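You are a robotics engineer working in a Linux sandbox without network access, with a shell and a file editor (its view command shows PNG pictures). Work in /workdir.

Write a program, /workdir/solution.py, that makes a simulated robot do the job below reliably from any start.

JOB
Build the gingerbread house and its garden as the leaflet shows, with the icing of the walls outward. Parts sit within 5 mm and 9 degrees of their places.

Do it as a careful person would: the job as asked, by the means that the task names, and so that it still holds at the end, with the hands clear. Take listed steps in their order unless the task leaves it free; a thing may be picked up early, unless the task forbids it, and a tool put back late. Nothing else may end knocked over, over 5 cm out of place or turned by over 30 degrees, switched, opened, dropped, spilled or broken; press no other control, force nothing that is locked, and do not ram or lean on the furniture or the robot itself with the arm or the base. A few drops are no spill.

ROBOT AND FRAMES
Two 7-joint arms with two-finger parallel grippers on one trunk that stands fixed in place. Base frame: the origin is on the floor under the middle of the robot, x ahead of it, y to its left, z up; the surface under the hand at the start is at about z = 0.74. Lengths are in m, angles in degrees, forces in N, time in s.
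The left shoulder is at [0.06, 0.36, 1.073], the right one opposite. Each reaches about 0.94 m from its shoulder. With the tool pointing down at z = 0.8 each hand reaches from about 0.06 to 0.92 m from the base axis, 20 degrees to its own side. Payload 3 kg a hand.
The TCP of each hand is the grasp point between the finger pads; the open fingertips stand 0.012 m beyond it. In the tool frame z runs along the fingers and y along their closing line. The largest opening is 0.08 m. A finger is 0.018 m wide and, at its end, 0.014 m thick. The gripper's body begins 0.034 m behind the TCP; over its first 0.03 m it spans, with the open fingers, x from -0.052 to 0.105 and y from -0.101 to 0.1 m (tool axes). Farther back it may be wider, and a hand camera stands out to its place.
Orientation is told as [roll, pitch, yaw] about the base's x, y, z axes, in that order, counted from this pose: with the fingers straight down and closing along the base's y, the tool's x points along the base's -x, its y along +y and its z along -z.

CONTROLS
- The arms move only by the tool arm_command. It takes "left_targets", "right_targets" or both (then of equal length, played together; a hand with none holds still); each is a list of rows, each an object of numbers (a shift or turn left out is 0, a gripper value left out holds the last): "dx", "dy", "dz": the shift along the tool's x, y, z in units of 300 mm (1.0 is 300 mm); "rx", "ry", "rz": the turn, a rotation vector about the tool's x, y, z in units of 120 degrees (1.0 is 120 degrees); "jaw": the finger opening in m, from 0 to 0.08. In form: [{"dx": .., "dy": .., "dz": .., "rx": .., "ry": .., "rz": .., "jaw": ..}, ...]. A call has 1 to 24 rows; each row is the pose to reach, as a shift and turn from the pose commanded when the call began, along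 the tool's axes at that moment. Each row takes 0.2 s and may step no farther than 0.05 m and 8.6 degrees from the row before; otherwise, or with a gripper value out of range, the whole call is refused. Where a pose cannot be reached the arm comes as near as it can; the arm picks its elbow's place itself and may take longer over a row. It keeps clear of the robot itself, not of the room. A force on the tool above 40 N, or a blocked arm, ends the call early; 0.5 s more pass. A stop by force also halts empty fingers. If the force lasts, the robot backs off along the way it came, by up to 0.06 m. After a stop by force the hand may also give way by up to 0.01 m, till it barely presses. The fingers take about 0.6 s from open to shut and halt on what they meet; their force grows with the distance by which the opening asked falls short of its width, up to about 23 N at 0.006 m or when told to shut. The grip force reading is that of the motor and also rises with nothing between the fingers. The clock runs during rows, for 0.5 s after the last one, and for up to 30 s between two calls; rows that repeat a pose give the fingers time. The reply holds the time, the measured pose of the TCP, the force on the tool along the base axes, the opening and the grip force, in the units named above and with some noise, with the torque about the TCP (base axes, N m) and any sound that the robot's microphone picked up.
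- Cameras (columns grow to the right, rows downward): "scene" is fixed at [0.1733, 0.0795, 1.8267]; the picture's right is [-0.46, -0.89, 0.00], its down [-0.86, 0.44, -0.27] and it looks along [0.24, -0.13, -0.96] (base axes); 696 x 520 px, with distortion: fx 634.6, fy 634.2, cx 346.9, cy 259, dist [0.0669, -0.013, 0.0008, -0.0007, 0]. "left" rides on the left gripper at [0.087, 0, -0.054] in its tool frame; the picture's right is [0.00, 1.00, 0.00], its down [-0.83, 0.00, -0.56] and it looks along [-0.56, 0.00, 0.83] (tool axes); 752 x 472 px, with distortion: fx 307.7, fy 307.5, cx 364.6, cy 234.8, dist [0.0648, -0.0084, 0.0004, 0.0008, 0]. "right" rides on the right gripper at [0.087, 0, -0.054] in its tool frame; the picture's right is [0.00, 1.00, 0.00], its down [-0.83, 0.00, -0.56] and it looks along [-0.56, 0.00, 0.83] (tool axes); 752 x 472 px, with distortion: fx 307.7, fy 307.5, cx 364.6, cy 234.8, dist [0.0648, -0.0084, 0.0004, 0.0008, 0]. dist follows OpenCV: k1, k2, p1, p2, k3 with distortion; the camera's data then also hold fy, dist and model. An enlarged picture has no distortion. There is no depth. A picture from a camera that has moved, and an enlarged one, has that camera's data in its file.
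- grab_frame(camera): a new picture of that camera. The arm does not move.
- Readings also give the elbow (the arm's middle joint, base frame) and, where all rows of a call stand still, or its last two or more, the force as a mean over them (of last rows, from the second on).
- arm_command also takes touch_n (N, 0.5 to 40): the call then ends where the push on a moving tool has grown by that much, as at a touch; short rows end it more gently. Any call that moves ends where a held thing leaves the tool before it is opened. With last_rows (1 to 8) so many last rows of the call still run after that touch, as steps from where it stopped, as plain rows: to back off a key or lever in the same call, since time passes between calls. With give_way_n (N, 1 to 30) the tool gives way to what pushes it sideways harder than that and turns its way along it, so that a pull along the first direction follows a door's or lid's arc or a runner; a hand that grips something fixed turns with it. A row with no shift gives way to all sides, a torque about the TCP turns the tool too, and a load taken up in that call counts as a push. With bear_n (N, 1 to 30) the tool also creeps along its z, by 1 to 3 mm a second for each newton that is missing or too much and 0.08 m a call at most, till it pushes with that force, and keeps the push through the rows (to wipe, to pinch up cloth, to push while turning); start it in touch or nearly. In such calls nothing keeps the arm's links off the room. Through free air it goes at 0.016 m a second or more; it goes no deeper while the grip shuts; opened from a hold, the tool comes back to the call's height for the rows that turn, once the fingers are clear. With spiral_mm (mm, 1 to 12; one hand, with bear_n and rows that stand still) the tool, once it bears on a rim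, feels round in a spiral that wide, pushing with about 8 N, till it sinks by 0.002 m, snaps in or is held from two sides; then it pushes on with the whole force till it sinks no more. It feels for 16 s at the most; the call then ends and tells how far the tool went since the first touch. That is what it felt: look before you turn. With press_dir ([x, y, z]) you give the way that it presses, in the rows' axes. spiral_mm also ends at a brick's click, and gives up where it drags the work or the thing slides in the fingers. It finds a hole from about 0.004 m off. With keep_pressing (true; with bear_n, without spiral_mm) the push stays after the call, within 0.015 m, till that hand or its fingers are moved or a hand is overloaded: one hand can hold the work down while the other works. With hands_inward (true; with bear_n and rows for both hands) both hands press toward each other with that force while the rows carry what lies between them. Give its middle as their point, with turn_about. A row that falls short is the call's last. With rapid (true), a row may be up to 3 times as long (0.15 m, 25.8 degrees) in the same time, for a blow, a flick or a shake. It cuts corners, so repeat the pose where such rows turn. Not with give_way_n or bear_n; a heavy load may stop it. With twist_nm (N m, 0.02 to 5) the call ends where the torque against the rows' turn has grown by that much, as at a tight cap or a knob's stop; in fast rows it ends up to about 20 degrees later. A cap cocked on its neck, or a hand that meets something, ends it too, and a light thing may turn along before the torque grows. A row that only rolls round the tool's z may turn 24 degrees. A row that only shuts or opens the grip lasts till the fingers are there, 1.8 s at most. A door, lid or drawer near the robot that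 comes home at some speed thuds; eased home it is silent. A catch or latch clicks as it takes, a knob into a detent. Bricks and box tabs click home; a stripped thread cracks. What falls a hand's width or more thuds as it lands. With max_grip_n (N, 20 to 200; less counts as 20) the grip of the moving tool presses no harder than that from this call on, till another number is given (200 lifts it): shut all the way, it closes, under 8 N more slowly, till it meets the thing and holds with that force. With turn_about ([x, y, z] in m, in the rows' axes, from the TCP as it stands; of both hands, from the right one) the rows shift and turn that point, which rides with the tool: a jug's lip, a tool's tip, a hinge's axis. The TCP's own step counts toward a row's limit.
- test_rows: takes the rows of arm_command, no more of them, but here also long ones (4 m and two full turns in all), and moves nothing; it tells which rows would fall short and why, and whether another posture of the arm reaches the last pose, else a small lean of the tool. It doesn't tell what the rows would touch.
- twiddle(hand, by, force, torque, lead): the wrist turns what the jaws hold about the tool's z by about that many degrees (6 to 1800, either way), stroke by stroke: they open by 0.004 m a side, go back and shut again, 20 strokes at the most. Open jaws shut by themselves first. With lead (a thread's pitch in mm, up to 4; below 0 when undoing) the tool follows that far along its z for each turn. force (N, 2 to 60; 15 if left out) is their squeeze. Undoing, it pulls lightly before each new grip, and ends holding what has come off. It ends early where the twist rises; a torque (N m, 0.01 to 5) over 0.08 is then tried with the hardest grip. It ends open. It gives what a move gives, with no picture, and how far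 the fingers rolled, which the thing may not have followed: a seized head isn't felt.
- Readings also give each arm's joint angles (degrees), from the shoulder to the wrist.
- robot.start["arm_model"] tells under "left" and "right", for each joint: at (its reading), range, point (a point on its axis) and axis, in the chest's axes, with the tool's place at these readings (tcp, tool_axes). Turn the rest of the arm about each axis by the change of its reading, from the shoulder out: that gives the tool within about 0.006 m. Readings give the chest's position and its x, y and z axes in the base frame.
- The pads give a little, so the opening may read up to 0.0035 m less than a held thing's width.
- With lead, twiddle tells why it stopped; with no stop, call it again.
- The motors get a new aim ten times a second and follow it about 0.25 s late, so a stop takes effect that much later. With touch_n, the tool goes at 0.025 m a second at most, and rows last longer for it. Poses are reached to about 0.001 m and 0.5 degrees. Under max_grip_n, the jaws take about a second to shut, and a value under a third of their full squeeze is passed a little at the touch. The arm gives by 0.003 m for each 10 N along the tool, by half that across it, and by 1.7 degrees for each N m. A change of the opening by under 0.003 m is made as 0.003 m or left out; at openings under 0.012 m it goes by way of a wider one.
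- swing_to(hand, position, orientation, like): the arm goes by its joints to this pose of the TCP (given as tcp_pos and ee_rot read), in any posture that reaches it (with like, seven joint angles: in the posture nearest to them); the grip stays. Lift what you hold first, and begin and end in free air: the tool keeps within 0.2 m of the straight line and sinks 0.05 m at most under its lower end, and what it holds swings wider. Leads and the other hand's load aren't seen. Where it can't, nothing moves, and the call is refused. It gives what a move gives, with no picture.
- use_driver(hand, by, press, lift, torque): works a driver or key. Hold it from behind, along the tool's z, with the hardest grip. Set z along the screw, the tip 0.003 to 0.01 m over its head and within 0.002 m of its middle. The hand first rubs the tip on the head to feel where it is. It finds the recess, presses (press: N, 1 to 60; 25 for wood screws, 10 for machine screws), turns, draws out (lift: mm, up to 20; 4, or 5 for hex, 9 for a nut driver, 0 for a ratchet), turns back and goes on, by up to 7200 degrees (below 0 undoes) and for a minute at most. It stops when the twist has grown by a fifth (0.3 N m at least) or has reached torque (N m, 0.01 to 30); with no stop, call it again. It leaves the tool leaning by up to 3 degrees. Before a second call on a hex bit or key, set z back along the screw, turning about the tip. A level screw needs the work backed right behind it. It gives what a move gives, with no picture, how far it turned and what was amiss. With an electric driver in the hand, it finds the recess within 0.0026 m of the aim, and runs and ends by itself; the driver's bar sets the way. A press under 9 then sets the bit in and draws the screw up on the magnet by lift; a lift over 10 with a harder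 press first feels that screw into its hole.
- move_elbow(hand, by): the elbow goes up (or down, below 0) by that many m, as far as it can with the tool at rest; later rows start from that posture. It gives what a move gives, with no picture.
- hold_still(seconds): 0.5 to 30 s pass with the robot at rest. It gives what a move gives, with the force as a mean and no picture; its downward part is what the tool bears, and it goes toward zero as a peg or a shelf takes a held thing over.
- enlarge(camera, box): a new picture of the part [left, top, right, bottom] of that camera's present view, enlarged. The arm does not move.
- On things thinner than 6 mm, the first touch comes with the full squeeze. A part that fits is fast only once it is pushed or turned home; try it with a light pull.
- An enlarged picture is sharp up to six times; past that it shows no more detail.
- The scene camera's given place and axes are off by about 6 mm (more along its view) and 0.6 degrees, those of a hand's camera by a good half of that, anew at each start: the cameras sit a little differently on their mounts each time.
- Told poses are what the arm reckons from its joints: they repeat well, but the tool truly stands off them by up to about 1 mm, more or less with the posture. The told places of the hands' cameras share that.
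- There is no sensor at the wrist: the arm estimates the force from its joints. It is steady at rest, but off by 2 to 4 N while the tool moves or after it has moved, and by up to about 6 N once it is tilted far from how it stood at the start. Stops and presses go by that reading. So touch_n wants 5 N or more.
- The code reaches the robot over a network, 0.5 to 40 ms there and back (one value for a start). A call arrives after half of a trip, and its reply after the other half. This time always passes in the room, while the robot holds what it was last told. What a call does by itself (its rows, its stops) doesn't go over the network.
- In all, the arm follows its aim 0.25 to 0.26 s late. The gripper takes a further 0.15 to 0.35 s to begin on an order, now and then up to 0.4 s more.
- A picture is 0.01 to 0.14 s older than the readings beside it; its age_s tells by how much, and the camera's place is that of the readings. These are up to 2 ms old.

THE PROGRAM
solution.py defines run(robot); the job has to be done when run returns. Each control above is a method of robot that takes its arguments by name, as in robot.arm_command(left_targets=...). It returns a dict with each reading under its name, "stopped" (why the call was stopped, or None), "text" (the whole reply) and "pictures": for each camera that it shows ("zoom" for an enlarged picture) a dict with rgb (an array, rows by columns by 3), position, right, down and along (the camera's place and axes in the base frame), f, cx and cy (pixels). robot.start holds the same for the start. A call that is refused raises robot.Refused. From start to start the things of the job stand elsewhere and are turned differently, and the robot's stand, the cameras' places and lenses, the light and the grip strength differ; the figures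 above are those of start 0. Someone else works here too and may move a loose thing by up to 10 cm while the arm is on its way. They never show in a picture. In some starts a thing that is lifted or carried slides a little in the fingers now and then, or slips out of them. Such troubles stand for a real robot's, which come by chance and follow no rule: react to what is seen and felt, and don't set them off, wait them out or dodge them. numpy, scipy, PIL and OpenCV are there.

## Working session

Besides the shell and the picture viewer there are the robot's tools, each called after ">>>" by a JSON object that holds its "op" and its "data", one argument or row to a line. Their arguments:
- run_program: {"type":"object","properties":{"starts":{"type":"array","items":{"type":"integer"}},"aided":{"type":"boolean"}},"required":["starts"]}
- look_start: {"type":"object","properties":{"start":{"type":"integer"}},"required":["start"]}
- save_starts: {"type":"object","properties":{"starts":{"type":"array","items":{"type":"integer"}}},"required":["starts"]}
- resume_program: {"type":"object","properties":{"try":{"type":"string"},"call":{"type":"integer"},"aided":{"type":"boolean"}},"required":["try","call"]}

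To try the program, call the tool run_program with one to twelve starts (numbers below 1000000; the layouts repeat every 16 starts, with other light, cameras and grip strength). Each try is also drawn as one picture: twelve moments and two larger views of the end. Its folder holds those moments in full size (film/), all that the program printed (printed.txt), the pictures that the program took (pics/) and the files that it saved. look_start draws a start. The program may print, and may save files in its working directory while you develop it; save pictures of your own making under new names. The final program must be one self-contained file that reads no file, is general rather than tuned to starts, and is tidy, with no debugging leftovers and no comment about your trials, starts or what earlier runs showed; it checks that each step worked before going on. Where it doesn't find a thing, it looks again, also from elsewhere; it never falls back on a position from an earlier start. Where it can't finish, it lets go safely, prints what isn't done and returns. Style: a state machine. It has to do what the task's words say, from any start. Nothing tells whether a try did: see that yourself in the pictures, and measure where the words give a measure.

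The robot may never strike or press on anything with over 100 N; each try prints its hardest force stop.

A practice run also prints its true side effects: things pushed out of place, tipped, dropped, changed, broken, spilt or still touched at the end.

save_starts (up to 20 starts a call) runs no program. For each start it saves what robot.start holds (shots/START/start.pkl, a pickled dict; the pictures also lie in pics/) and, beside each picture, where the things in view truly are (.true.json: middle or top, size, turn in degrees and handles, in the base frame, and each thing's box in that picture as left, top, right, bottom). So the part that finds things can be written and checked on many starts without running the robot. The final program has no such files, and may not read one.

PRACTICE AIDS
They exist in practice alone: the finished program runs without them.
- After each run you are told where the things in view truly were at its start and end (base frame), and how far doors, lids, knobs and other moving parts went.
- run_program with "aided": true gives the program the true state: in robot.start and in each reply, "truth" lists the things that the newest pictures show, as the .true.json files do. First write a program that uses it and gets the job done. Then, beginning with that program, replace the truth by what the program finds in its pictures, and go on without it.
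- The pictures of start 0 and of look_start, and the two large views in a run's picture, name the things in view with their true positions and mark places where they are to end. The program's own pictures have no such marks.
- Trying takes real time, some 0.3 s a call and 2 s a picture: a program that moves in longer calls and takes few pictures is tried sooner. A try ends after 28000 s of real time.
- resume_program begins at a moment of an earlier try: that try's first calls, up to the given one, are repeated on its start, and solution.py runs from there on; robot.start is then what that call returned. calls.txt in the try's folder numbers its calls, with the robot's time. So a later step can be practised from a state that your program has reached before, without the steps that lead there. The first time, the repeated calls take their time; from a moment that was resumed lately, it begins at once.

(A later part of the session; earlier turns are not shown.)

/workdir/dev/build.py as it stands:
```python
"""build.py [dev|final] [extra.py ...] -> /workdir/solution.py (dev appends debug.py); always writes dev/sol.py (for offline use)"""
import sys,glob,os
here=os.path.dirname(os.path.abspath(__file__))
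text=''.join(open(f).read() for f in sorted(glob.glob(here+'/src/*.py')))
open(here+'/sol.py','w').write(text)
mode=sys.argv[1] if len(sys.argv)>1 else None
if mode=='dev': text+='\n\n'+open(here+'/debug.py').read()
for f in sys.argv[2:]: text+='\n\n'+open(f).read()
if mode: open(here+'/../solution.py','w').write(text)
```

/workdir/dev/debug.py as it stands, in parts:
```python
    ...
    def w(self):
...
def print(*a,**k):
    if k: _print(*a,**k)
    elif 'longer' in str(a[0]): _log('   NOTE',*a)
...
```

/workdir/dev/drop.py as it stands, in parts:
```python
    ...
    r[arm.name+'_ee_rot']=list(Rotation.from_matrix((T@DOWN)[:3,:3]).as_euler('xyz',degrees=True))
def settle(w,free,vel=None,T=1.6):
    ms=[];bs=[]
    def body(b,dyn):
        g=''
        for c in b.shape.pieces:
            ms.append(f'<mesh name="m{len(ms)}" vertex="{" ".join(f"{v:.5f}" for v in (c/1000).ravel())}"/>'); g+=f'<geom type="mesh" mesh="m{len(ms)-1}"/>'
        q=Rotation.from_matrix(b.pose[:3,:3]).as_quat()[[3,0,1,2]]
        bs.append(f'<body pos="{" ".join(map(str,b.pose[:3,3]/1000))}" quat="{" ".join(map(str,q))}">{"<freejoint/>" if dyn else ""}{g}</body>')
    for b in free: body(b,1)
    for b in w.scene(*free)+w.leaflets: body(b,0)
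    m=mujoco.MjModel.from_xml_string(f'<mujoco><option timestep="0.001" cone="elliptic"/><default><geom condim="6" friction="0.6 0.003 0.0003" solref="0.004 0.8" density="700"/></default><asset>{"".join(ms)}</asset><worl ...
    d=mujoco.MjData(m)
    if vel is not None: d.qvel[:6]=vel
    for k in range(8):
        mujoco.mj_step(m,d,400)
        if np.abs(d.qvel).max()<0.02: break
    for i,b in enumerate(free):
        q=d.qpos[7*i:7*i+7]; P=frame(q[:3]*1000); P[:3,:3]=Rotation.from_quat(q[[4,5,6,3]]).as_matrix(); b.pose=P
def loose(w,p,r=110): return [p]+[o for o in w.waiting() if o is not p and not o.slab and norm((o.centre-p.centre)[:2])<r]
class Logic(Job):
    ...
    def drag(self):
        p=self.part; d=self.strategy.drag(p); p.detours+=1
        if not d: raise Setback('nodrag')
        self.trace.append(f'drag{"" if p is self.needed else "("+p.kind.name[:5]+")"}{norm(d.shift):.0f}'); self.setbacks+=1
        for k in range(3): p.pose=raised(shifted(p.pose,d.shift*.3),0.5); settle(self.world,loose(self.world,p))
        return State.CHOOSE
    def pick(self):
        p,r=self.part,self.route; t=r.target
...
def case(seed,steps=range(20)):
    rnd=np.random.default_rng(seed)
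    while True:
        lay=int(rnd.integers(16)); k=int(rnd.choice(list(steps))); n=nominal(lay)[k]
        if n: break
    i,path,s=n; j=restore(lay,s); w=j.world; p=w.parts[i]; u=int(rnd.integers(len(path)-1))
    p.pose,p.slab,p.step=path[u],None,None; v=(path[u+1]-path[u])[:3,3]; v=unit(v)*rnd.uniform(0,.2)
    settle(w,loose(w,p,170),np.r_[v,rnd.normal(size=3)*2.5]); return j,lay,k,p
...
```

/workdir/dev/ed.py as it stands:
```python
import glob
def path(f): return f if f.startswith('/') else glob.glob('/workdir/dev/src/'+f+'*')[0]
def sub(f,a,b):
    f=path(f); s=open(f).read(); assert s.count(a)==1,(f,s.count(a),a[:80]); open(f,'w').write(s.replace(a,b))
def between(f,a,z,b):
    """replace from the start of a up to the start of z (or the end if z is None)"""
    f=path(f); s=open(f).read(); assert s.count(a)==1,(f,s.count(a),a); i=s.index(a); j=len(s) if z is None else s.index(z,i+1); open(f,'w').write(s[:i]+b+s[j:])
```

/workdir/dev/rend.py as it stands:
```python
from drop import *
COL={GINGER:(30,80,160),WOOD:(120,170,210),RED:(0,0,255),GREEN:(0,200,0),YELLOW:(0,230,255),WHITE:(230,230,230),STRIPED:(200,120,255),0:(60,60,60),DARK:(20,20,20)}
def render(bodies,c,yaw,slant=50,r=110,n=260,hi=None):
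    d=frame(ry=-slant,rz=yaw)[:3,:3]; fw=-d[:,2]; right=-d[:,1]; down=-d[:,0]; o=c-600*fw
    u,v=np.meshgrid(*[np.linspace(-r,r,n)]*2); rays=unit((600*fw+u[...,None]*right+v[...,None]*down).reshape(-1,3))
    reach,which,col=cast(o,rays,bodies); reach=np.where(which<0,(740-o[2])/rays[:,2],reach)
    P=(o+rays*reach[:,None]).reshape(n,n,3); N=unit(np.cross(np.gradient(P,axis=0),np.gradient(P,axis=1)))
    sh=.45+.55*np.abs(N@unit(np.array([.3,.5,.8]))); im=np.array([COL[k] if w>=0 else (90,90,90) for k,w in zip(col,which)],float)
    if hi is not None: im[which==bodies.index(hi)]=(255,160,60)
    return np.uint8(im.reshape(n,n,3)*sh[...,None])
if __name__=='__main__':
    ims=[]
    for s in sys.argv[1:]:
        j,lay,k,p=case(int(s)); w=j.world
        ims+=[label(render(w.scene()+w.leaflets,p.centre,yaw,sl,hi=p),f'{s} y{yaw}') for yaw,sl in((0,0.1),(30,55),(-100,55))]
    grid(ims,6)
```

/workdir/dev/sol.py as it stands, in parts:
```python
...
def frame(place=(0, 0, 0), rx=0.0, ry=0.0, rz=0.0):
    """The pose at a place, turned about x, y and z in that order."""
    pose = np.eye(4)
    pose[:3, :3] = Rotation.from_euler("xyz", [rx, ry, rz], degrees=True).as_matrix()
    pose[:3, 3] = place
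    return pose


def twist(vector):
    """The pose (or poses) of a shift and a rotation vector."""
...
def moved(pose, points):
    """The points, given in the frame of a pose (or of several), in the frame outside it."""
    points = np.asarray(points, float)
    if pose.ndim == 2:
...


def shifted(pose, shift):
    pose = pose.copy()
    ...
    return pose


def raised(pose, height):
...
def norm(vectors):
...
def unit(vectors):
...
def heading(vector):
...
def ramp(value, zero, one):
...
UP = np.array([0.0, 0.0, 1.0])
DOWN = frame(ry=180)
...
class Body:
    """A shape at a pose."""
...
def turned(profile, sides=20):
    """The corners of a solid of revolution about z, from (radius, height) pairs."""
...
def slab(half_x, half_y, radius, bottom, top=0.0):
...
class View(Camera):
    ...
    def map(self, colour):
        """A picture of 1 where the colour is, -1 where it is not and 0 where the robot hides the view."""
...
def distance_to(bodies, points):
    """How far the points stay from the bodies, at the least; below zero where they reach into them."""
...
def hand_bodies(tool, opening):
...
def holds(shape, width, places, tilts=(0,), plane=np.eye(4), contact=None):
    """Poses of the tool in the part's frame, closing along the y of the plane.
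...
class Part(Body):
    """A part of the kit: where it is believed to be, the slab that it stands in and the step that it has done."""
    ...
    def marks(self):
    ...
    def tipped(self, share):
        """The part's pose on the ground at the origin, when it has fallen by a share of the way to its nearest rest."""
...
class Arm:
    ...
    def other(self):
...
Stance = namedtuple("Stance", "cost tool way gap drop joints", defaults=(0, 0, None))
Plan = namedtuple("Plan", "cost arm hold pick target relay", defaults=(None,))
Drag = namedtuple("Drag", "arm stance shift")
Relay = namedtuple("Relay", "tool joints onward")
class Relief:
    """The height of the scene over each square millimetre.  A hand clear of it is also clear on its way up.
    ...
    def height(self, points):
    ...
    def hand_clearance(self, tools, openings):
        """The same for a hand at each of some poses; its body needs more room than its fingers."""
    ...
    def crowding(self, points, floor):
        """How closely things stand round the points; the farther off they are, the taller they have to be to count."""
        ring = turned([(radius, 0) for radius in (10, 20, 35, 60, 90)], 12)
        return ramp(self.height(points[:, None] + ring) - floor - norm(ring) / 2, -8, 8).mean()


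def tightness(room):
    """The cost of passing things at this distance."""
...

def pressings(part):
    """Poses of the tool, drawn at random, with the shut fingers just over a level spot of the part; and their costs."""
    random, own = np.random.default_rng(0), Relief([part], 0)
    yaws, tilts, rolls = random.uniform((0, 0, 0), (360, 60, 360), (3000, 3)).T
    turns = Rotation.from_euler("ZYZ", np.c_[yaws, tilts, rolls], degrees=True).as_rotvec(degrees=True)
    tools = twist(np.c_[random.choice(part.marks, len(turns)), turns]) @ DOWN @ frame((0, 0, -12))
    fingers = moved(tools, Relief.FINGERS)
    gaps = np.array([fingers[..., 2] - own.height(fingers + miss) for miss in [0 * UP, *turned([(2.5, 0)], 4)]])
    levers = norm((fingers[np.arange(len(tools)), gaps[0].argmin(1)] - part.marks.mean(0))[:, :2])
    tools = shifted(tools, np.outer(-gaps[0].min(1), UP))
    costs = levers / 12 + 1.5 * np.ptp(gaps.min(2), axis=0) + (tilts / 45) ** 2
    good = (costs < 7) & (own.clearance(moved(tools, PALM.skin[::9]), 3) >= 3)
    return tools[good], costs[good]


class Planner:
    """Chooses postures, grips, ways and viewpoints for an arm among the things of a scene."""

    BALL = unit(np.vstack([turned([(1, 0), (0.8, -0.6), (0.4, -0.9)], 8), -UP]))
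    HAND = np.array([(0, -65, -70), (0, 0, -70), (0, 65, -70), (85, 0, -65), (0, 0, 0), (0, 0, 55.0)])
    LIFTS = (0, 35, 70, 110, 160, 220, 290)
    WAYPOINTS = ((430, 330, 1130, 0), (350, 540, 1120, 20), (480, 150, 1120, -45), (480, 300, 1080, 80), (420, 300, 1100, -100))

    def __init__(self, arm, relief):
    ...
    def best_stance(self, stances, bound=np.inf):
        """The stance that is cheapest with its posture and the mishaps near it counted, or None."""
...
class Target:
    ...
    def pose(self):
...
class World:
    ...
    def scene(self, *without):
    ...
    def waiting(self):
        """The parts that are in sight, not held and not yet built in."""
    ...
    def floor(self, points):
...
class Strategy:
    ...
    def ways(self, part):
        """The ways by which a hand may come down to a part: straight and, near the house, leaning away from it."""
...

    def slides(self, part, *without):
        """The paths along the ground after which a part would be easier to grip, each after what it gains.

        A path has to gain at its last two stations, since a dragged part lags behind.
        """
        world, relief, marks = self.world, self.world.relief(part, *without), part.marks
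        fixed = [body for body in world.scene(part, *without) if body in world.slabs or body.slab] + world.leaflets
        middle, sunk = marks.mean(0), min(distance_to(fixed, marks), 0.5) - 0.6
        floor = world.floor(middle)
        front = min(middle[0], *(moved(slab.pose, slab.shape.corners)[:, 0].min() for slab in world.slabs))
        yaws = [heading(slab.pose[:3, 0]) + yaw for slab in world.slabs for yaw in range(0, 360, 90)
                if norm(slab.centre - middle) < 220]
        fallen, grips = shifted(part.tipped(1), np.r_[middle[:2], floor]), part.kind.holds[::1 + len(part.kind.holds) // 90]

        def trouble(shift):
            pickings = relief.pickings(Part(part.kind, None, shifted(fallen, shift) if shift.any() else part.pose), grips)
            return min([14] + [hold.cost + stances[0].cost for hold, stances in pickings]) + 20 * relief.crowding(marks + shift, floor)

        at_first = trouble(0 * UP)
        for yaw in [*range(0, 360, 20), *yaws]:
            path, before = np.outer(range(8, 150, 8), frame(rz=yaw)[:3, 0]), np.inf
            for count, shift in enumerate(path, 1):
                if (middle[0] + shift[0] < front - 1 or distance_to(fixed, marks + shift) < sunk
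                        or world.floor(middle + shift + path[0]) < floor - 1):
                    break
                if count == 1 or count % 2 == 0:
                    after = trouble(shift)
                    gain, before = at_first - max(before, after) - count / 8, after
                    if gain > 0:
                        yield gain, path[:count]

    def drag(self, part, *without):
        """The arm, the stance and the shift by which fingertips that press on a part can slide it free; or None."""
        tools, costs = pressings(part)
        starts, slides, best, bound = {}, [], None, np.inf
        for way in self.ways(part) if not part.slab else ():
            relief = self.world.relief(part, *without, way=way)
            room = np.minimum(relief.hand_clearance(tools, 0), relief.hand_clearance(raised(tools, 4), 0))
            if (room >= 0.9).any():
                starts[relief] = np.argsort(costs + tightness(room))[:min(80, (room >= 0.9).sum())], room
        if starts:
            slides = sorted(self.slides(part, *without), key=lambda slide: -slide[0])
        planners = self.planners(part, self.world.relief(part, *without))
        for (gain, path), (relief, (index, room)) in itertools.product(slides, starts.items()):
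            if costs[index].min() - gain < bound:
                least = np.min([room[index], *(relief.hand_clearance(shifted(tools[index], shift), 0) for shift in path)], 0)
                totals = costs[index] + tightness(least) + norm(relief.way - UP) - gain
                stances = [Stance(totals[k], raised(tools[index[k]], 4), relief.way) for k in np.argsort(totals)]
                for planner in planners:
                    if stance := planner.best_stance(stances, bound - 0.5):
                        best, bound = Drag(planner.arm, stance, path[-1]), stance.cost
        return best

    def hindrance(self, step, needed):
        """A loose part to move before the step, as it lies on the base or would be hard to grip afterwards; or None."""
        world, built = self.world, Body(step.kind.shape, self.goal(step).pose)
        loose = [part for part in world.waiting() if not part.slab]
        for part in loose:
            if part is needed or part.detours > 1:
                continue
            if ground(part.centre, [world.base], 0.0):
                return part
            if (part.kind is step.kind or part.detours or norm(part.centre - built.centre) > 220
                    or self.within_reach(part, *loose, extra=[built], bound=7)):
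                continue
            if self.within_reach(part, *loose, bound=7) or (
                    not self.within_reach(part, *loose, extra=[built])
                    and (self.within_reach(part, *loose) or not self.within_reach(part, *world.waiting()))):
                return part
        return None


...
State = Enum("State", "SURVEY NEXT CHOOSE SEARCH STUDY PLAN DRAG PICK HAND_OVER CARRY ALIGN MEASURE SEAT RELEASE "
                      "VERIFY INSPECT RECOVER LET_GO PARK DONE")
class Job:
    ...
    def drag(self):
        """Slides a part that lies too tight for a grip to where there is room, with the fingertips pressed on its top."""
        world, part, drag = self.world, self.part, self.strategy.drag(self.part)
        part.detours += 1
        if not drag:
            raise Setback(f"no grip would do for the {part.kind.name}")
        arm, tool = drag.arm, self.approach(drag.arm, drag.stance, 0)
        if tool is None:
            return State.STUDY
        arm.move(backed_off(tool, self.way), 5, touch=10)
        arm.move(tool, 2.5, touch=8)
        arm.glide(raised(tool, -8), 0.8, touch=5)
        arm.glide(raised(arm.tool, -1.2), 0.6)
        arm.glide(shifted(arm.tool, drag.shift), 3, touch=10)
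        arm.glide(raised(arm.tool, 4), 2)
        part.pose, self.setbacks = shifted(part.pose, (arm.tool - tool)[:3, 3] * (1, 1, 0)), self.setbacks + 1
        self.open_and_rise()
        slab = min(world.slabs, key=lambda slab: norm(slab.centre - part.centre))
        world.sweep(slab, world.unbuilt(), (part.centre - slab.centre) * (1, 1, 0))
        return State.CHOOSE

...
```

View /workdir/pics/a.png

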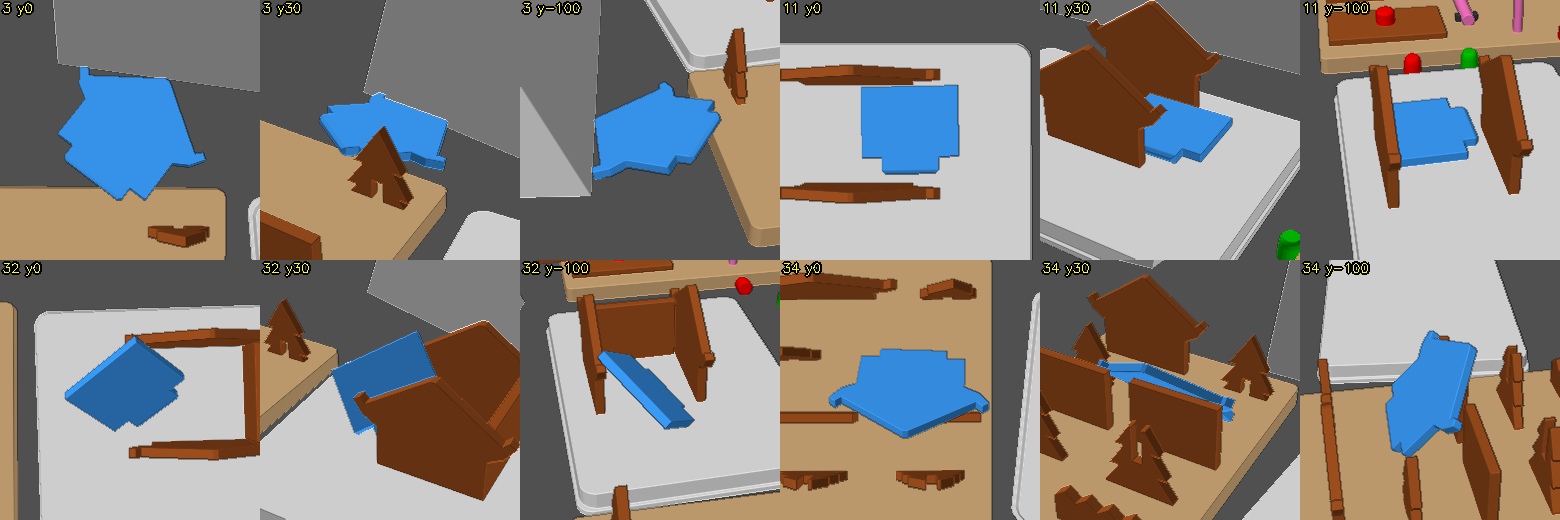

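```bash
cd /workdir/dev; python - <<'EOF'
from ed import *
between('60','def pressings(part):','class Planner:','''def contacts(part, push):
    """Poses of the tool, drawn at random, from which the shut fingers would meet the part on a short move along push.

    Each comes with a cost, which grows as the contact lies off the part's middle or depends on the aim.
    """
    random, middle = np.random.default_rng(0), part.marks.mean(0)
    yaws, tilts, rolls = random.uniform((0, 0, 0), (360, 60, 360), (3000, 3)).T
    turns = Rotation.from_euler("ZYZ", np.c_[yaws, tilts, rolls], degrees=True).as_rotvec(degrees=True)
    tools = twist(np.c_[random.choice(part.marks, len(turns)), turns]) @ DOWN @ frame((0, 0, -12))
    tips = Relief.FINGERS[Relief.FINGERS[:, 2] > -8]
    tools = shifted(tools, np.outer(np.abs(tools[:, 2, :2]) @ (9, 14.5), UP))
    downward = twist(np.r_[middle, 90 * np.cross(UP, push)]) @ frame(-middle)
    own, fingers = Relief([Body(part.shape, downward @ part.pose)], 0), moved(downward @ tools, tips)
    gaps = np.array([fingers[..., 2] - own.height(fingers + miss) for miss in [0 * UP, *turned([(2.5, 0)], 4)]])
    touching = gaps[0] < gaps[0].min(1, keepdims=True) + 1.5
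    levers = norm((np.einsum("tp,tpk->tk", touching, fingers) / touching.sum(1)[:, None] - middle)[:, :2])
    costs = levers / (12 if push[2] else 6) + 1.5 * np.ptp(gaps.min(2), axis=0) + (tilts / 45) ** 2
    good = (costs < 8) & (gaps[0].min(1) < 100)
    return shifted(tools, np.outer(gaps[0].min(1) - 5, push))[good], costs[good]


''')
sub('60','Drag = namedtuple("Drag", "arm stance shift")','Drag = namedtuple("Drag", "arm stance push shift")')
between('65','    def drag(self, part, *without):','    def hindrance','''    def drag(self, part, *without):
        """How the shut fingers can slide a part free, by a push on its side or else pressed on its top; or None."""
        world, best, bound = self.world, None, np.inf
        slides = [] if part.slab else sorted(self.slides(part, *without), key=lambda slide: -slide[0])
        reliefs = [(world.relief(part, *without, way=way), world.relief(*without, way=way)) for way in self.ways(part)]
        planners = self.planners(part, reliefs[0][0])

        @cache
        def starts(*push):
            tools, costs = contacts(part, np.array(push))
            found = []
            for relief, with_part in reliefs:
                room = relief.hand_clearance(shifted(tools, 5 * np.array(push)), 0)
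                index = np.argsort(costs + tightness(room))[:min(150, (room >= 0.9).sum())]
                if index.size and (index := index[with_part.hand_clearance(tools[index], 0) >= 0.9][:60]).size:
                    found.append((relief, tools[index], costs[index] + norm(relief.way - UP) - 3 * push[2], room[index]))
            return found

        for gain, path in slides:
            for push in (unit(path[0]), -UP) if 1 - gain < bound else ():
                for relief, tools, costs, room in starts(*push):
                    if (costs + tightness(room)).min() - gain >= bound:
                        continue
                    least = np.min([room, *(relief.hand_clearance(shifted(tools, 5 * push + shift), 0) for shift in path)], 0)
                    totals = costs + tightness(least) - gain
                    stances = [Stance(totals[k], tools[k], relief.way) for k in np.argsort(totals)]
                    for planner in planners:
                        if stance := planner.best_stance(stances, bound - 0.5):
                            best, bound = Drag(planner.arm, stance, push, path[-1]), stance.cost
        return best

''')
sub('70','''        arm.glide(raised(tool, -8), 0.8, touch=5)
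        arm.glide(raised(arm.tool, -1.2), 0.6)
        arm.glide(shifted(arm.tool, drag.shift), 3, touch=10)
        arm.glide(raised(arm.tool, 4), 2)
''','''        if drag.push[2]:
            arm.glide(raised(tool, -9), 0.8, touch=5)
            arm.glide(raised(arm.tool, -0.6), 0.6)
        arm.glide(shifted(arm.tool, drag.shift + 5 * drag.push * (1, 1, 0)), 3, touch=11 if drag.push[2] else 7)
        arm.glide(shifted(arm.tool, -4 * drag.push), 2)
''')
sub('70','with the fingertips pressed on its top."""','with the shut fingers."""')
sub('/workdir/dev/drop.py','def settle(w,free,vel=None,T=1.6):','def settle(w,free,vel=None,drag=None):')
sub('/workdir/dev/drop.py','''    m=mujoco.MjModel''','''    act=''
    if drag:
        g=''
        for b in hand_bodies(shifted(drag.stance.tool,np.random.default_rng(len(ms)).normal(size=3)*.5),0):
            for c in b.shape.pieces:
                ms.append(f'<mesh name="m{len(ms)}" vertex="{" ".join(f"{v:.5f}" for v in (moved(b.pose,c)/1000).ravel())}"/>'); g+=f'<geom type="mesh" mesh="m{len(ms)-1}" friction="1 .003 .0003"/>'
        bs.append('<body gravcomp="1">'+''.join(f'<joint name="j{i}" type="slide" axis="{a}" damping="150"/>' for i,a in enumerate(('1 0 0','0 1 0','0 0 1')))+g+'</body>')
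        act='<actuator>'+''.join(f'<position joint="j{i}" kp="{k}"/>' for i,k in enumerate((6000,6000,3300)))+'</actuator>'
    m=mujoco.MjModel''')
sub('/workdir/dev/drop.py','</worldbody></mujoco>','</worldbody>{act}</mujoco>')
sub('/workdir/dev/drop.py','''    for k in range(8):
''','''    if drag:
        def glide(shift,touch):
            f0=d.actuator_force.copy(); n=int(norm(shift)/.3)+1
            for _ in range(n):
                d.ctrl[:]+=shift/n/1000; mujoco.mj_step(m,d,15)
                if touch and (d.actuator_force-f0)@unit(shift)>touch+3: return
        if drag.push[2]: glide(-9*UP,5); glide(-.6*UP,0)
        glide(drag.shift+5*drag.push*(1,1,0),11 if drag.push[2] else 7); glide(-4*drag.push,0); glide(drag.stance.way*60,0)
    for k in range(8):
''')
between('/workdir/dev/drop.py',"        self.trace.append(f'drag{","        return State.CHOOSE\n    def pick",'''        c=p.centre; self.setbacks+=1; settle(self.world,loose(self.world,p,200),drag=d)
        self.trace.append(f'{"drag" if d.push[2] else "push"}{"" if p is self.needed else "("+p.kind.name[:5]+")"}{norm(d.shift):.0f}/{norm((p.centre-c)[:2]):.0f}')
''')
EOF
pkill -f drop.py; cat d0b.txt d1b.txt | grep -c ok; cat d0b.txt d1b.txt | grep -v " ok "|cut -c1-200; python build.py;export OMP_NUM_THREADS=1 OPENBLAS_NUM_THREADS=1; (python drop.py seeds 3 11 1 14 15 23 > e0.txt 2>&1 & python drop.py seeds 32 34 25 36 37 42 > e1.txt 2>&1; wait); cat e0.txt e1.txt | cut -c1-200
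```

```text
13
74 FAIL L5 s10 upper_tree_half base z24 b[-150,44] [43s] !nodrag !nodrag
49 FAIL L0 s7 lower_tree_half base z24 b[113,109] [55s] !nodrag !nodrag
3 FAIL L12 s1 back_gable rack z13 b[-246,176] [34s] !nodrag !nodrag
11 FAIL L2 s2 side_wall base z24 b[43,33] [62s] !nodrag !nodrag
1 ok L7 s10 upper_tree_half rack z22 b[-194,32] [30s] push48/47 relay:9
14 FAIL L2 s16 green_gumdrop base z29 b[34,-39] [68s] drag64/6 drag64/5 !nodrag !nodrag
15 ok L14 s13 candy_cane base z15 b[149,-15] [51s] push144/99 push80/64 relay:12
23 ok L0 s13 candy_cane table z7 b[158,3] [25s] drag128/113 relay:17
32 FAIL L14 s3 side_wall base z53 b[-64,35] [69s] !nodrag !nodrag
34 FAIL L1 s0 front_gable rack z62 b[-255,3] [35s] !nodrag !nodrag
25 ok L8 s3 side_wall base z24 b[-56,31] [138s] drag80/12 drag64/11 drag48/10 drag64/14 drag48/23 relay:8
36 FAIL L6 s3 side_wall base/rack z23 b[-164,40] [51s] push112/105 push16/12 !nodrag !nodrag
37 ok L2 s14 red_gumdrop base z29 b[98,-5] [52s] drag(red g)96/9 drag(red g)80/9 lay:3 goal:6
42 ok L1 s15 green_gumdrop base z29 b[98,-5] [52s] drag(green)96/7 drag(green)96/6 goal:6
```

```bash
cd /workdir/dev; export OMP_NUM_THREADS=1 OPENBLAS_NUM_THREADS=1; cat > t60.py <<'EOF'
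from drop import *
for s in map(int,sys.argv[1:]):
    j,lay,k,p=case(s); S=j.strategy; w=j.world
    sl=sorted(S.slides(p),key=lambda e:-e[0]); print(s,'slides',len(sl),[(round(g,1),path[-1][:2].round().tolist()) for g,path in sl[:4]])
    for push in [-UP]+[unit(path[0]) for g,path in sl[:2]]:
        t,c=contacts(p,push); print('   push',push.round(1),len(t),[( (w.relief(p,way=way).hand_clearance(shifted(t,5*push),0)>=.9)&(w.relief(way=way).hand_clearance(t,0)>=.9)).sum().item() for way in S.ways(p)])
EOF
python t60.py 3 11 32 34 74 49 & python rend.py 74 49 36 25 14 37; wait
```

```text
3 slides 0 []
   push [-0. -0. -1.] 2591 [457]
11 slides 0 []
   push [-0. -0. -1.] 2754 [60, 57, 52, 48]
32 slides 0 []
   push [-0. -0. -1.] 745 [527, 515, 516, 518]
34 slides 0 []
   push [-0. -0. -1.] 532 [473]
74 slides 0 []
   push [-0. -0. -1.] 2711 [189]
49 slides 0 []
   push [-0. -0. -1.] 2738 [761]
```

View /workdir/pics/a.png

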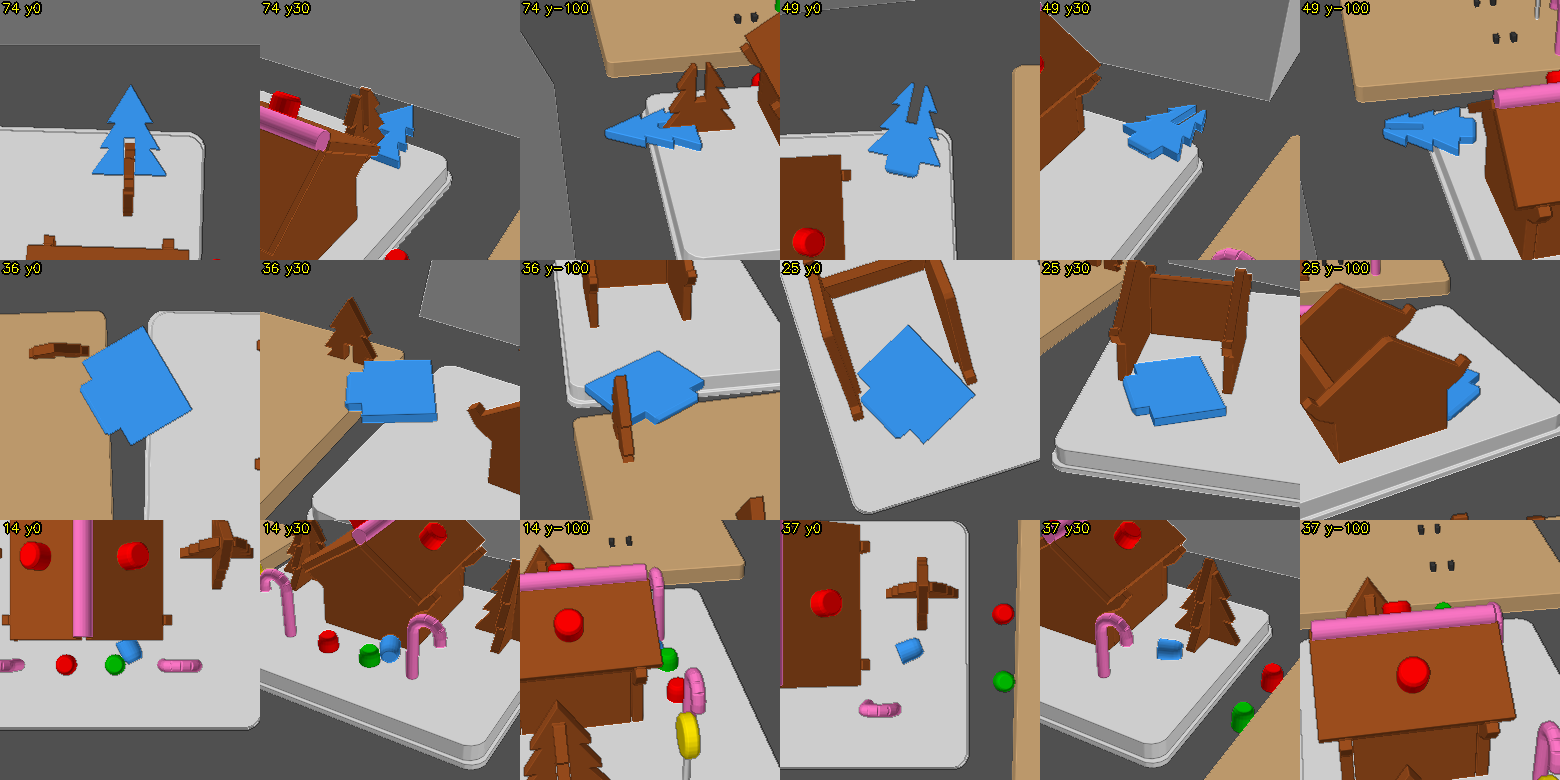

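```bash
cd /workdir/dev; export OMP_NUM_THREADS=1 OPENBLAS_NUM_THREADS=1; cat > t61.py <<'EOF'
from drop import *
for s in map(int,sys.argv[1:]):
    j,lay,k,part=case(s); S=j.strategy; world_=j.world
    relief, marks = world_.relief(part), part.marks
    fixed = [body for body in world_.scene(part) if body in world_.slabs or body.slab] + world_.leaflets
    middle, sunk = marks.mean(0), min(distance_to(fixed, marks), 0.5) - 0.6; floor=world_.floor(middle)
    print(s,'sunk',round(sunk,2),'crowd',round(20*relief.crowding(marks,floor),1),end=': ')
    for yaw in heading(world_.base.pose[:3,0])+np.arange(0,360,45):
        path=np.outer(range(8, 150, 8), frame(rz=yaw)[:3, 0]); why='-'
        for c,sh in enumerate(path,1):
            if distance_to(fixed, marks + sh) < sunk: why='hit'; break
            if world_.floor(middle + sh + path[0]) < floor - 1: why='edge'; break
        print(f'{why}{c*8}/{20*relief.crowding(marks+sh,floor):.1f}',end=' ')
    print()
EOF
python t61.py 3 11 32 34 74 49 36 25
```

```text
3 sunk -0.1 crowd 3.1: hit16/3.5 hit8/3.5 hit8/3.5 hit8/3.3 -144/4.9 hit32/3.7 hit24/3.8 hit40/3.8 
11 sunk -0.1 crowd 1.7: edge96/0.5 hit8/1.8 hit8/1.9 hit8/1.9 -144/1.0 hit16/1.9 hit16/1.9 hit16/1.6 
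32 sunk -0.1 crowd 1.5: hit16/1.8 hit16/1.8 hit8/1.6 hit24/1.4 edge80/0.6 edge112/0.6 hit40/1.8 hit32/2.0 
34 sunk -0.1 crowd 2.0: hit48/1.5 hit80/1.0 hit56/1.7 hit56/1.9 hit48/2.1 hit8/2.1 hit8/2.3 hit8/2.1 
74 sunk -0.1 crowd 1.7: hit24/3.0 hit8/1.9 hit8/1.7 hit8/1.4 edge8/1.3 hit8/1.4 hit8/1.7 hit8/1.9 
49 sunk -0.1 crowd 1.1: edge32/0.4 edge8/0.8 edge8/0.9 edge8/1.1 hit56/4.2 hit48/4.7 -144/1.6 edge40/0.8 
36 sunk -0.1 crowd 6.0: hit48/9.5 hit72/7.1 hit128/3.6 hit16/6.1 hit24/6.8 hit128/10.3 hit136/5.8 hit72/9.7 
25 sunk -0.1 crowd 1.7: hit32/2.3 hit16/1.9 hit8/1.7 hit16/1.6 edge88/0.5 hit40/1.3 hit16/1.8 hit16/1.9 
```

```bash
cd /workdir/dev; export OMP_NUM_THREADS=1 OPENBLAS_NUM_THREADS=1; python - <<'EOF'
from ed import *
between('65','    def slides(self, part, *without):','    def drag(self','''    def slides(self, part, *without):
        """The straight paths along the ground after which a part would be easier to grip, each after what it gains.

        The part may turn and sway a little to get past things, and may go down a step.
        A path has to gain at its last two stations, since a pushed part lags behind.
        """
        world, relief, marks = self.world, self.world.relief(part, *without), part.marks
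        fixed = world.relief(part, *without, *(other for other in world.waiting() if not other.slab))
        middle, fallen = marks.mean(0), part.tipped(1)
        skin, grips = moved(part.pose, part.shape.skin) - middle, part.kind.holds[::1 + len(part.kind.holds) // 90]
        front = min(middle[0], *(moved(slab.pose, slab.shape.corners)[:, 0].min() - 30 for slab in world.slabs))
        yaws = [heading(slab.pose[:3, 0]) + yaw for slab in world.slabs for yaw in range(0, 360, 90)
                if norm(slab.centre - middle) < 220]

        def overlap(poses):
            points = moved(poses, skin)
            return (fixed.height(points) > points[..., 2] + 2.5).sum(-1)

        def trouble(pose, lying):
            pickings = relief.pickings(Part(part.kind, None, lying), grips)
            return (min([14] + [hold.cost + stances[0].cost for hold, stances in pickings])
                    + 15 * relief.crowding(moved(pose, marks - middle), world.floor(pose[:3, 3])))

        at_first, sunk = trouble(frame(middle), part.pose), overlap(frame(middle))
        for yaw in [*range(0, 360, 20), *yaws]:
            path, pose, before = np.outer(range(8, 150, 8), frame(rz=yaw)[:3, 0]), frame(middle), np.inf
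            sways = sorted(itertools.product((0, 2, -2, 4, -4), (0, 5, -5)), key=lambda sway: norm(sway))
            for count, shift in enumerate(path, 1):
                poses = np.array([shifted(pose, path[0] + side / 8 * np.cross(UP, path[0])) @ frame(rz=turn) for side, turn in sways])
                fits = np.flatnonzero(overlap(poses) <= sunk)
                if not fits.size or middle[0] + shift[0] < front or norm((pose := poses[fits[0]])[:3, 3] - middle - shift) > 14:
                    break
                if count == 1 or count % 2 == 0:
                    floor = world.floor(pose[:3, 3])
                    after = trouble(pose, raised(pose, floor - middle[2]) @ fallen) + 3 * (floor < world.floor(middle) - 5)
                    gain, before = at_first - max(before, after) - count / 12, after
                    if gain > 0:
                        yield gain, path[:count]

''')
sub('60','''        ring = turned([(radius, 0) for radius in (10, 20, 35, 60, 90)], 12)
        return ramp(self.height(points[:, None] + ring) - floor - norm(ring) / 2, -8, 8).mean()''','''        ring = turned([(radius, 0) for radius in (12, 25, 45, 70, 100)], 16)
        crowded = ramp(self.height(points[:, None] + ring) - floor - np.minimum(norm(ring) / 2, 32), -6, 6)
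        return np.sqrt(crowded.mean(0)).mean()''')
sub('/workdir/dev/drop.py','cone="elliptic"/>','cone="elliptic" impratio="10"><flag multiccd="enable"/></option>')
EOF
python build.py;  (python drop.py seeds 3 11 14 74 49 > e0.txt 2>&1 & python drop.py seeds 32 34 25 36 37  > e1.txt 2>&1; wait); cat e0.txt e1.txt | cut -c1-200
```

```text
3 FAIL L12 s1 back_gable rack z13 b[-245,175] [49s] push96/62 !nodrag !nodrag
11 ok L2 s2 side_wall base z24 b[44,32] [31s] drag96/77 lay(side )*:12 goal:1
14 FAIL L2 s16 green_gumdrop base z29 b[41,-35] [62s] !nodrag !nodrag
74 ok L5 s10 upper_tree_half base z19 b[-157,44] [4s] relay:7
49 ok L0 s7 lower_tree_half base z24 b[113,109] [30s] drag112/32 goal:1
32 ok L14 s3 side_wall base z55 b[-71,35] [5s] relay*:9
34 FAIL L1 s0 front_gable rack z62 b[-256,2] [265s] push128/84 push32/30 lay*:8 push128/71 lay(roof ):1 lay(roof ):1 drag96/81 drag144/52 drag144/15 drag128/22 drag128/30 drag112/2
25 ok L8 s3 side_wall base z24 b[-56,31] [31s] drag144/83 relay*:13
36 ok L6 s3 side_wall base/rack z23 b[-164,36] [21s] drag144/125 relay:6
37 ok L2 s14 red_gumdrop base z29 b[98,-5] [79s] drag(red g)128/2 drag(red g)128/3 lay:3 goal:6
```

```bash
cd /workdir/dev; cat t50.py; cat show.py | head -40; grep -n "DROPPED" -A12 ../runs/043_start33/log.txt | grep -A12 "candy" | cut -c1-170 | head -40
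```

```text
from w27 import *
import time,re
def sweeps(run):
    d,R=load(run); return [k for k,r in enumerate(R['rec']) if r['who']=='follow' and r['state']=='search' and len(r['views'])>1]
def lost(run,k):
    j,d,R=W(run,k); r=R['rec'][k]; return j,views(d,r),STEPS[r['step']].kind,r['pose'][:3,3]
if __name__=='__main__':
  ims=[]
  for run,step,ns in (('043_start33',13,(0,1,2)),('043_start40',0,(0,2,3)),('043_start38',1,(0,)),('043_start42',1,(0,))):
   d,R=load(run); ks=[k for k in sweeps(run) if R['rec'][k]['step']==step]
   for n in ns:
    j,vs,kind,mid=lost(run,ks[n]); w=j.world; t=time.time(); sc=w.scene()
    area=np.r_[mid[:2]-260,w.table+3],np.r_[mid[:2]+260,w.table+80]
    S=Search(kind,vs,sc,w.floor); seeds=S.seeds(area,6); F=S.fits(area)
    print(run,ks[n],len(vs),[s.round().tolist() for s in seeds],[(round(f.quality,2),py(f.pose).round().tolist()) for f in F[:3]],round(time.time()-t))
    for v in vs[:3]:
        im=draw(v,[Body(kind.shape,f.pose) for f in F[:1]],sc); s=im.shape[1]/v.size[0]; c=v.project(seeds[0] if seeds else mid)[0]; c=(np.clip(c,(120,88),v.size-(120,88))*s).astype(int); a,b=int(120*s),int(88*s)
        ims.append(cv2.resize(im[max(c[1]-b,0):c[1]+b,max(c[0]-a,0):c[0]+a],(300,220)))
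  grid(ims,6)
"""show.py RUN idx idx ... : overlays of recorded fits -> pics/a.png ; 'f' prefix = full picture"""
from off import *
import glob,sol
def load(run):
    d=glob.glob(f'/workdir/runs/*{run}')[-1]; return d,pickle.load(open(d+'/rec.pkl','rb'))
def unpack(L): return [Body(getattr(sol,n),p) for n,p in L]
def views(d,r):
    out=[]
    for v in r['views']:
        calls=[l.split() for l in open(d+'/calls.txt') if l[0].isdigit()]
        k=[int(l[0]) for l in calls if l[3] in('grab_frame','enlarge')].index(v['n'])
        f=sorted((g for g in glob.glob(d+'/pics/*.png') if '/000_' not in g),key=lambda g:int(os.path.basename(g).split('_')[0]))[k]
        p=dict(rgb=cv2.imread(f)[...,::-1],f=v['focus'][0],fy=v['focus'][1],cx=v['middle'][0]+.5,cy=v['middle'][1]+.5,dist=v['lens'])
        out.append(View(p,v['pose'],unpack(v['hands']),v['gain'])); out[-1].n=v['n']
    return out
if __name__=='__main__':
    ims=[];full=False
    for a in sys.argv[1:]:
        if 'start' in a: d,R=load(a); continue
        full=a[0]=='f'; k=int(a.lstrip('f')); r=R['rec'][k]; sh=getattr(sol,r['name']); b=Body(sh.squashed(*r['sq']) if r.get('sq') else sh,r['pose']); sc=unpack(r['scene'])
        for v in views(d,r):
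            im=draw(v,[b]+sc,[b]+sc) if full else draw(v,[b],sc,crop=b,size=380)
            ims.append(label(im,f"#{k} {r['who']} {r['name']} v{v.n} q{r['q']:.2f}"))
    grid(ims,2 if full else min(4,len(ims)))
953:   NOTE DROPPED candy cane [ 366. -328.  782.]
954-13 RECOVER call 879 clock 1418
955-13 CHOOSE call 882 clock 1422
956-13 SEARCH call 882 clock 1422
957-   #595 follow BOARD v[886, 890, 893] q=0.94/0.96 s466 d=[-0.1 -0.  -0.7 -0.  -0.  -0. ]
958-   #596 refine RED_GUMDROP v[886, 890, 893] q=0.91/0.87 s93 d=[  0.3   2.8  19.6 176.3  -0.    5.6]
959-      at [ 348.5 -116.4  748.4  179.4   88.1   77.3] rivals [(0.92, 174), (0.88, 176)]
960-   #597 refine RED_GUMDROP v[886, 890, 893] q=1.00/1.00 s102 d=[ 0. -0. -0. -0. -0. -0.]
961-      at [ 479.3 -255.7  766.4 -179.9   88.2   45. ] rivals [(0.95, 176), (0.89, 173)]
962-   #598 refine RED_GUMDROP v[886, 890, 893] q=1.00/1.00 s102 d=[-16.2   1.8  -5.5  58.8  -2.  169.6]
963-      at [ 479.3 -255.7  766.4 -179.9   88.2   45. ] rivals [(0.95, 176), (0.89, 173)]
964-   #599 refine GREEN_GUMDROP v[886, 890, 893] q=1.00/1.00 s93 d=[-0.2 -0.1 -0.  -0.  -0.   2.1]
965-      at [ 314.3 -343.7  757.9   -0.    -0.1   16.7] rivals [(1.0, 180), (0.66, 92)]
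```

```bash
cd /workdir/dev; export OMP_NUM_THREADS=1 OPENBLAS_NUM_THREADS=1; sed -n 966,1010p ../runs/043_start33/log.txt | grep -v GUMDROP | cut -c1-170 | head -32; python t50.py | cut -c1-330
```

```text
      at [ 322.8 -247.7  757.7   -0.    -0.    23.8] rivals [(1.0, 180), (0.67, 92)]
   #601 fit_part CANE v[886, 890, 893] q=0.00/0.00 s0 d=[ 1.3 -0.2 -0.2  0.6  4.8  2.9]
   #602 fit_part CANE v[886, 890, 893] q=0.09/0.12 s17 d=[ 0.5 -1.   0.2  0.2 -0.8 12.2]
   #603 fit_part CANE v[886, 890, 893] q=0.07/0.00 s11 d=[ 0.1  0.3 -0.1 -1.3  1.1 13.8]
   #604 fit_part CANE v[886, 890, 893] q=0.00/0.00 s0 d=[ 1.3 -0.2 -0.2  0.6  4.8  2.9]
   #605 fit_part CANE v[886, 890, 893] q=0.09/0.12 s17 d=[ 0.5 -1.   0.2  0.2 -0.8 12.2]
   #606 fit_part CANE v[886, 890, 893] q=0.07/0.00 s11 d=[ 0.1  0.3 -0.1 -1.3  1.1 13.8]
   SETBACK not found
   cpu 8.9
13 RECOVER call 893 clock 1438
13 CHOOSE call 893 clock 1438
13 SEARCH call 893 clock 1438
   #607 overlook BASE v[897, 899] q=0.52/0.54 s505 d=[-1.9  0.3 -0.  -0.  -0.   0. ] T [ 0.6  0.2 -0.7] 0
   #608 overlook RACK v[897, 899] q=0.96/0.83 s234 d=[-0.5 -2.5  0.   0.  -0.   0.1]
   #609 overlook BOARD v[897, 899] q=0.92/0.94 s232 d=[ 1.8  0.8 -0.  -0.   0.  -1.5]
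   #610 follow BOARD v[903, 907, 910] q=0.86/0.96 s302 d=[ 0.6  0.4 -1.3 -0.   0.   0. ]
      at [ 350.3 -116.8  748.6 -179.9   88.1   76. ] rivals [(0.89, 176), (0.85, 168)]
      at [ 479.3 -256.1  766.4  179.9   88.2   44.8] rivals [(0.98, 174), (0.96, 176)]
      at [ 479.3 -256.1  766.4  179.9   88.2   44.8] rivals [(0.98, 174), (0.96, 176)]
      at [ 314.6 -343.9  757.8    0.1   -0.    17.2] rivals [(1.0, 180), (0.55, 92)]
      at [ 323.2 -248.   757.8    0.     0.    26.3] rivals [(1.0, 180), (0.59, 92)]
   #616 fit_part CANE v[903, 907, 910] q=0.00/0.00 s0 d=[ 0. -0.  0.  0.  0. -0.]
   #617 fit_part CANE v[903, 907, 910] q=0.03/0.01 s9 d=[ 1.  -0.9  0.2 -0.8  4.4 -6.1]
   #618 fit_part CANE v[903, 907, 910] q=0.06/0.00 s5 d=[ 0.  -0.1 -0.   0.5  0.2  0.7]
   #619 refine CANE v[903, 907, 910] q=0.59/0.70 s206 d=[-0.2 -0.  -0.5 -0.1  0.8 -0.2]
      at [ 357.4 -329.2  762.5  -96.   -79.4 -147.6] rivals []
   cpu 9.1
13 CHOOSE call 910 clock 1471
13 STUDY call 910 clock 1471
   #620 refine CANE v[913, 917] q=0.50/0.29 s112 d=[0.2 0.6 3.5 0.4 0.3 3.9]
      at [ 358.4 -332.5  762.6  -92.7  -75.6 -150.5] rivals []
   #621 overlook BASE v[922, 924] q=0.52/0.53 s498 d=[-1.6  0.7 -0.   0.   0.  -0.1] T [ 0.2  0.5 -0.7] 0
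043_start33 595 3 [[378.0, -391.0, 743.0], [382.0, -379.0, 771.0], [370.0, -351.0, 767.0], [646.0, -15.0, 787.0], [478.0, -259.0, 771.0], [378.0, -367.0, 799.0]] [(np.float64(0.53), [384.0, -385.0, 760.0, -80.0, -87.0, 16.0]), (np.float64(0.5), [360.0, -334.0, 764.0, 145.0, -85.0, -29.0]), (np.float64(0.5), [386.0, -388.0, 760.0
043_start33 610 3 [[379.0, -392.0, 743.0], [379.0, -380.0, 771.0], [367.0, -352.0, 767.0], [363.0, -368.0, 795.0], [355.0, -348.0, 819.0], [355.0, -336.0, 791.0]] [(np.float64(0.81), [364.0, -343.0, 763.0, -91.0, 53.0, -155.0]), (np.float64(0.8), [364.0, -342.0, 763.0, -90.0, 53.0, -154.0]), (np.float64(0.79), [364.0, -342.0, 76
043_start33 624 3 [[378.0, -387.0, 751.0], [374.0, -359.0, 767.0], [386.0, -395.0, 779.0], [362.0, -331.0, 763.0], [378.0, -391.0, 811.0], [690.0, -67.0, 763.0]] [(np.float64(0.59), [365.0, -343.0, 763.0, -90.0, -78.0, -153.0]), (np.float64(0.51), [378.0, -393.0, 818.0, 170.0, 4.0, 112.0]), (np.float64(0.5), [378.0, -393.0, 820.
043_start40 68 3 [[655.0, 293.0, 775.0], [687.0, 297.0, 775.0], [655.0, 297.0, 807.0], [651.0, 241.0, 771.0], [687.0, 217.0, 819.0], [635.0, 269.0, 775.0]] [(np.float64(0.33), [674.0, 231.0, 766.0, -101.0, -5.0, -27.0]), (np.float64(0.3), [677.0, 230.0, 760.0, 87.0, -4.0, 154.0]), (np.float64(0.29), [716.0, 292.0, 773.0, -92.0, 
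043_start40 116 3 [[667.0, 297.0, 787.0], [687.0, 237.0, 779.0], [687.0, 245.0, 811.0], [703.0, 273.0, 819.0], [703.0, 261.0, 791.0], [675.0, 305.0, 815.0]] [(np.float64(0.33), [666.0, 270.0, 768.0, -25.0, 1.0, -88.0]), (np.float64(0.28), [696.0, 243.0, 841.0, 180.0, 33.0, -96.0]), (np.float64(0.29), [704.0, 282.0, 770.0, 7.0, -
043_start40 135 3 [[655.0, 293.0, 775.0], [635.0, 301.0, 799.0], [683.0, 289.0, 763.0], [615.0, 289.0, 819.0], [663.0, 313.0, 799.0], [635.0, 273.0, 787.0]] [(np.float64(0.32), [674.0, 230.0, 765.0, -87.0, 2.0, -29.0]), (np.float64(0.31), [673.0, 231.0, 765.0, 86.0, -2.0, 151.0]), (np.float64(0.27), [676.0, 228.0, 762.0, -86.0, 
043_start38 189 3 [[658.0, 153.0, 775.0], [666.0, 145.0, 747.0], [650.0, 165.0, 803.0], [678.0, 169.0, 815.0], [686.0, 141.0, 771.0], [698.0, 169.0, 791.0]] [(np.float64(0.34), [712.0, 175.0, 813.0, -76.0, -55.0, 86.0]), (np.float64(0.32), [646.0, 161.0, 814.0, -76.0, 54.0, -57.0]), (np.float64(0.3), [641.0, 155.0, 803.0, 67.0, 
043_start42 128 3 [[631.0, 321.0, 775.0], [651.0, 297.0, 763.0], [655.0, 345.0, 763.0], [651.0, 321.0, 743.0], [643.0, 301.0, 795.0], [643.0, 345.0, 791.0]] [(np.float64(0.91), [684.0, 352.0, 752.0, -85.0, -12.0, 156.0]), (np.float64(0.4), [704.0, 319.0, 752.0, 78.0, 4.0, -95.0]), (np.float64(0.38), [681.0, 285.0, 754.0, -84.0, 
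```

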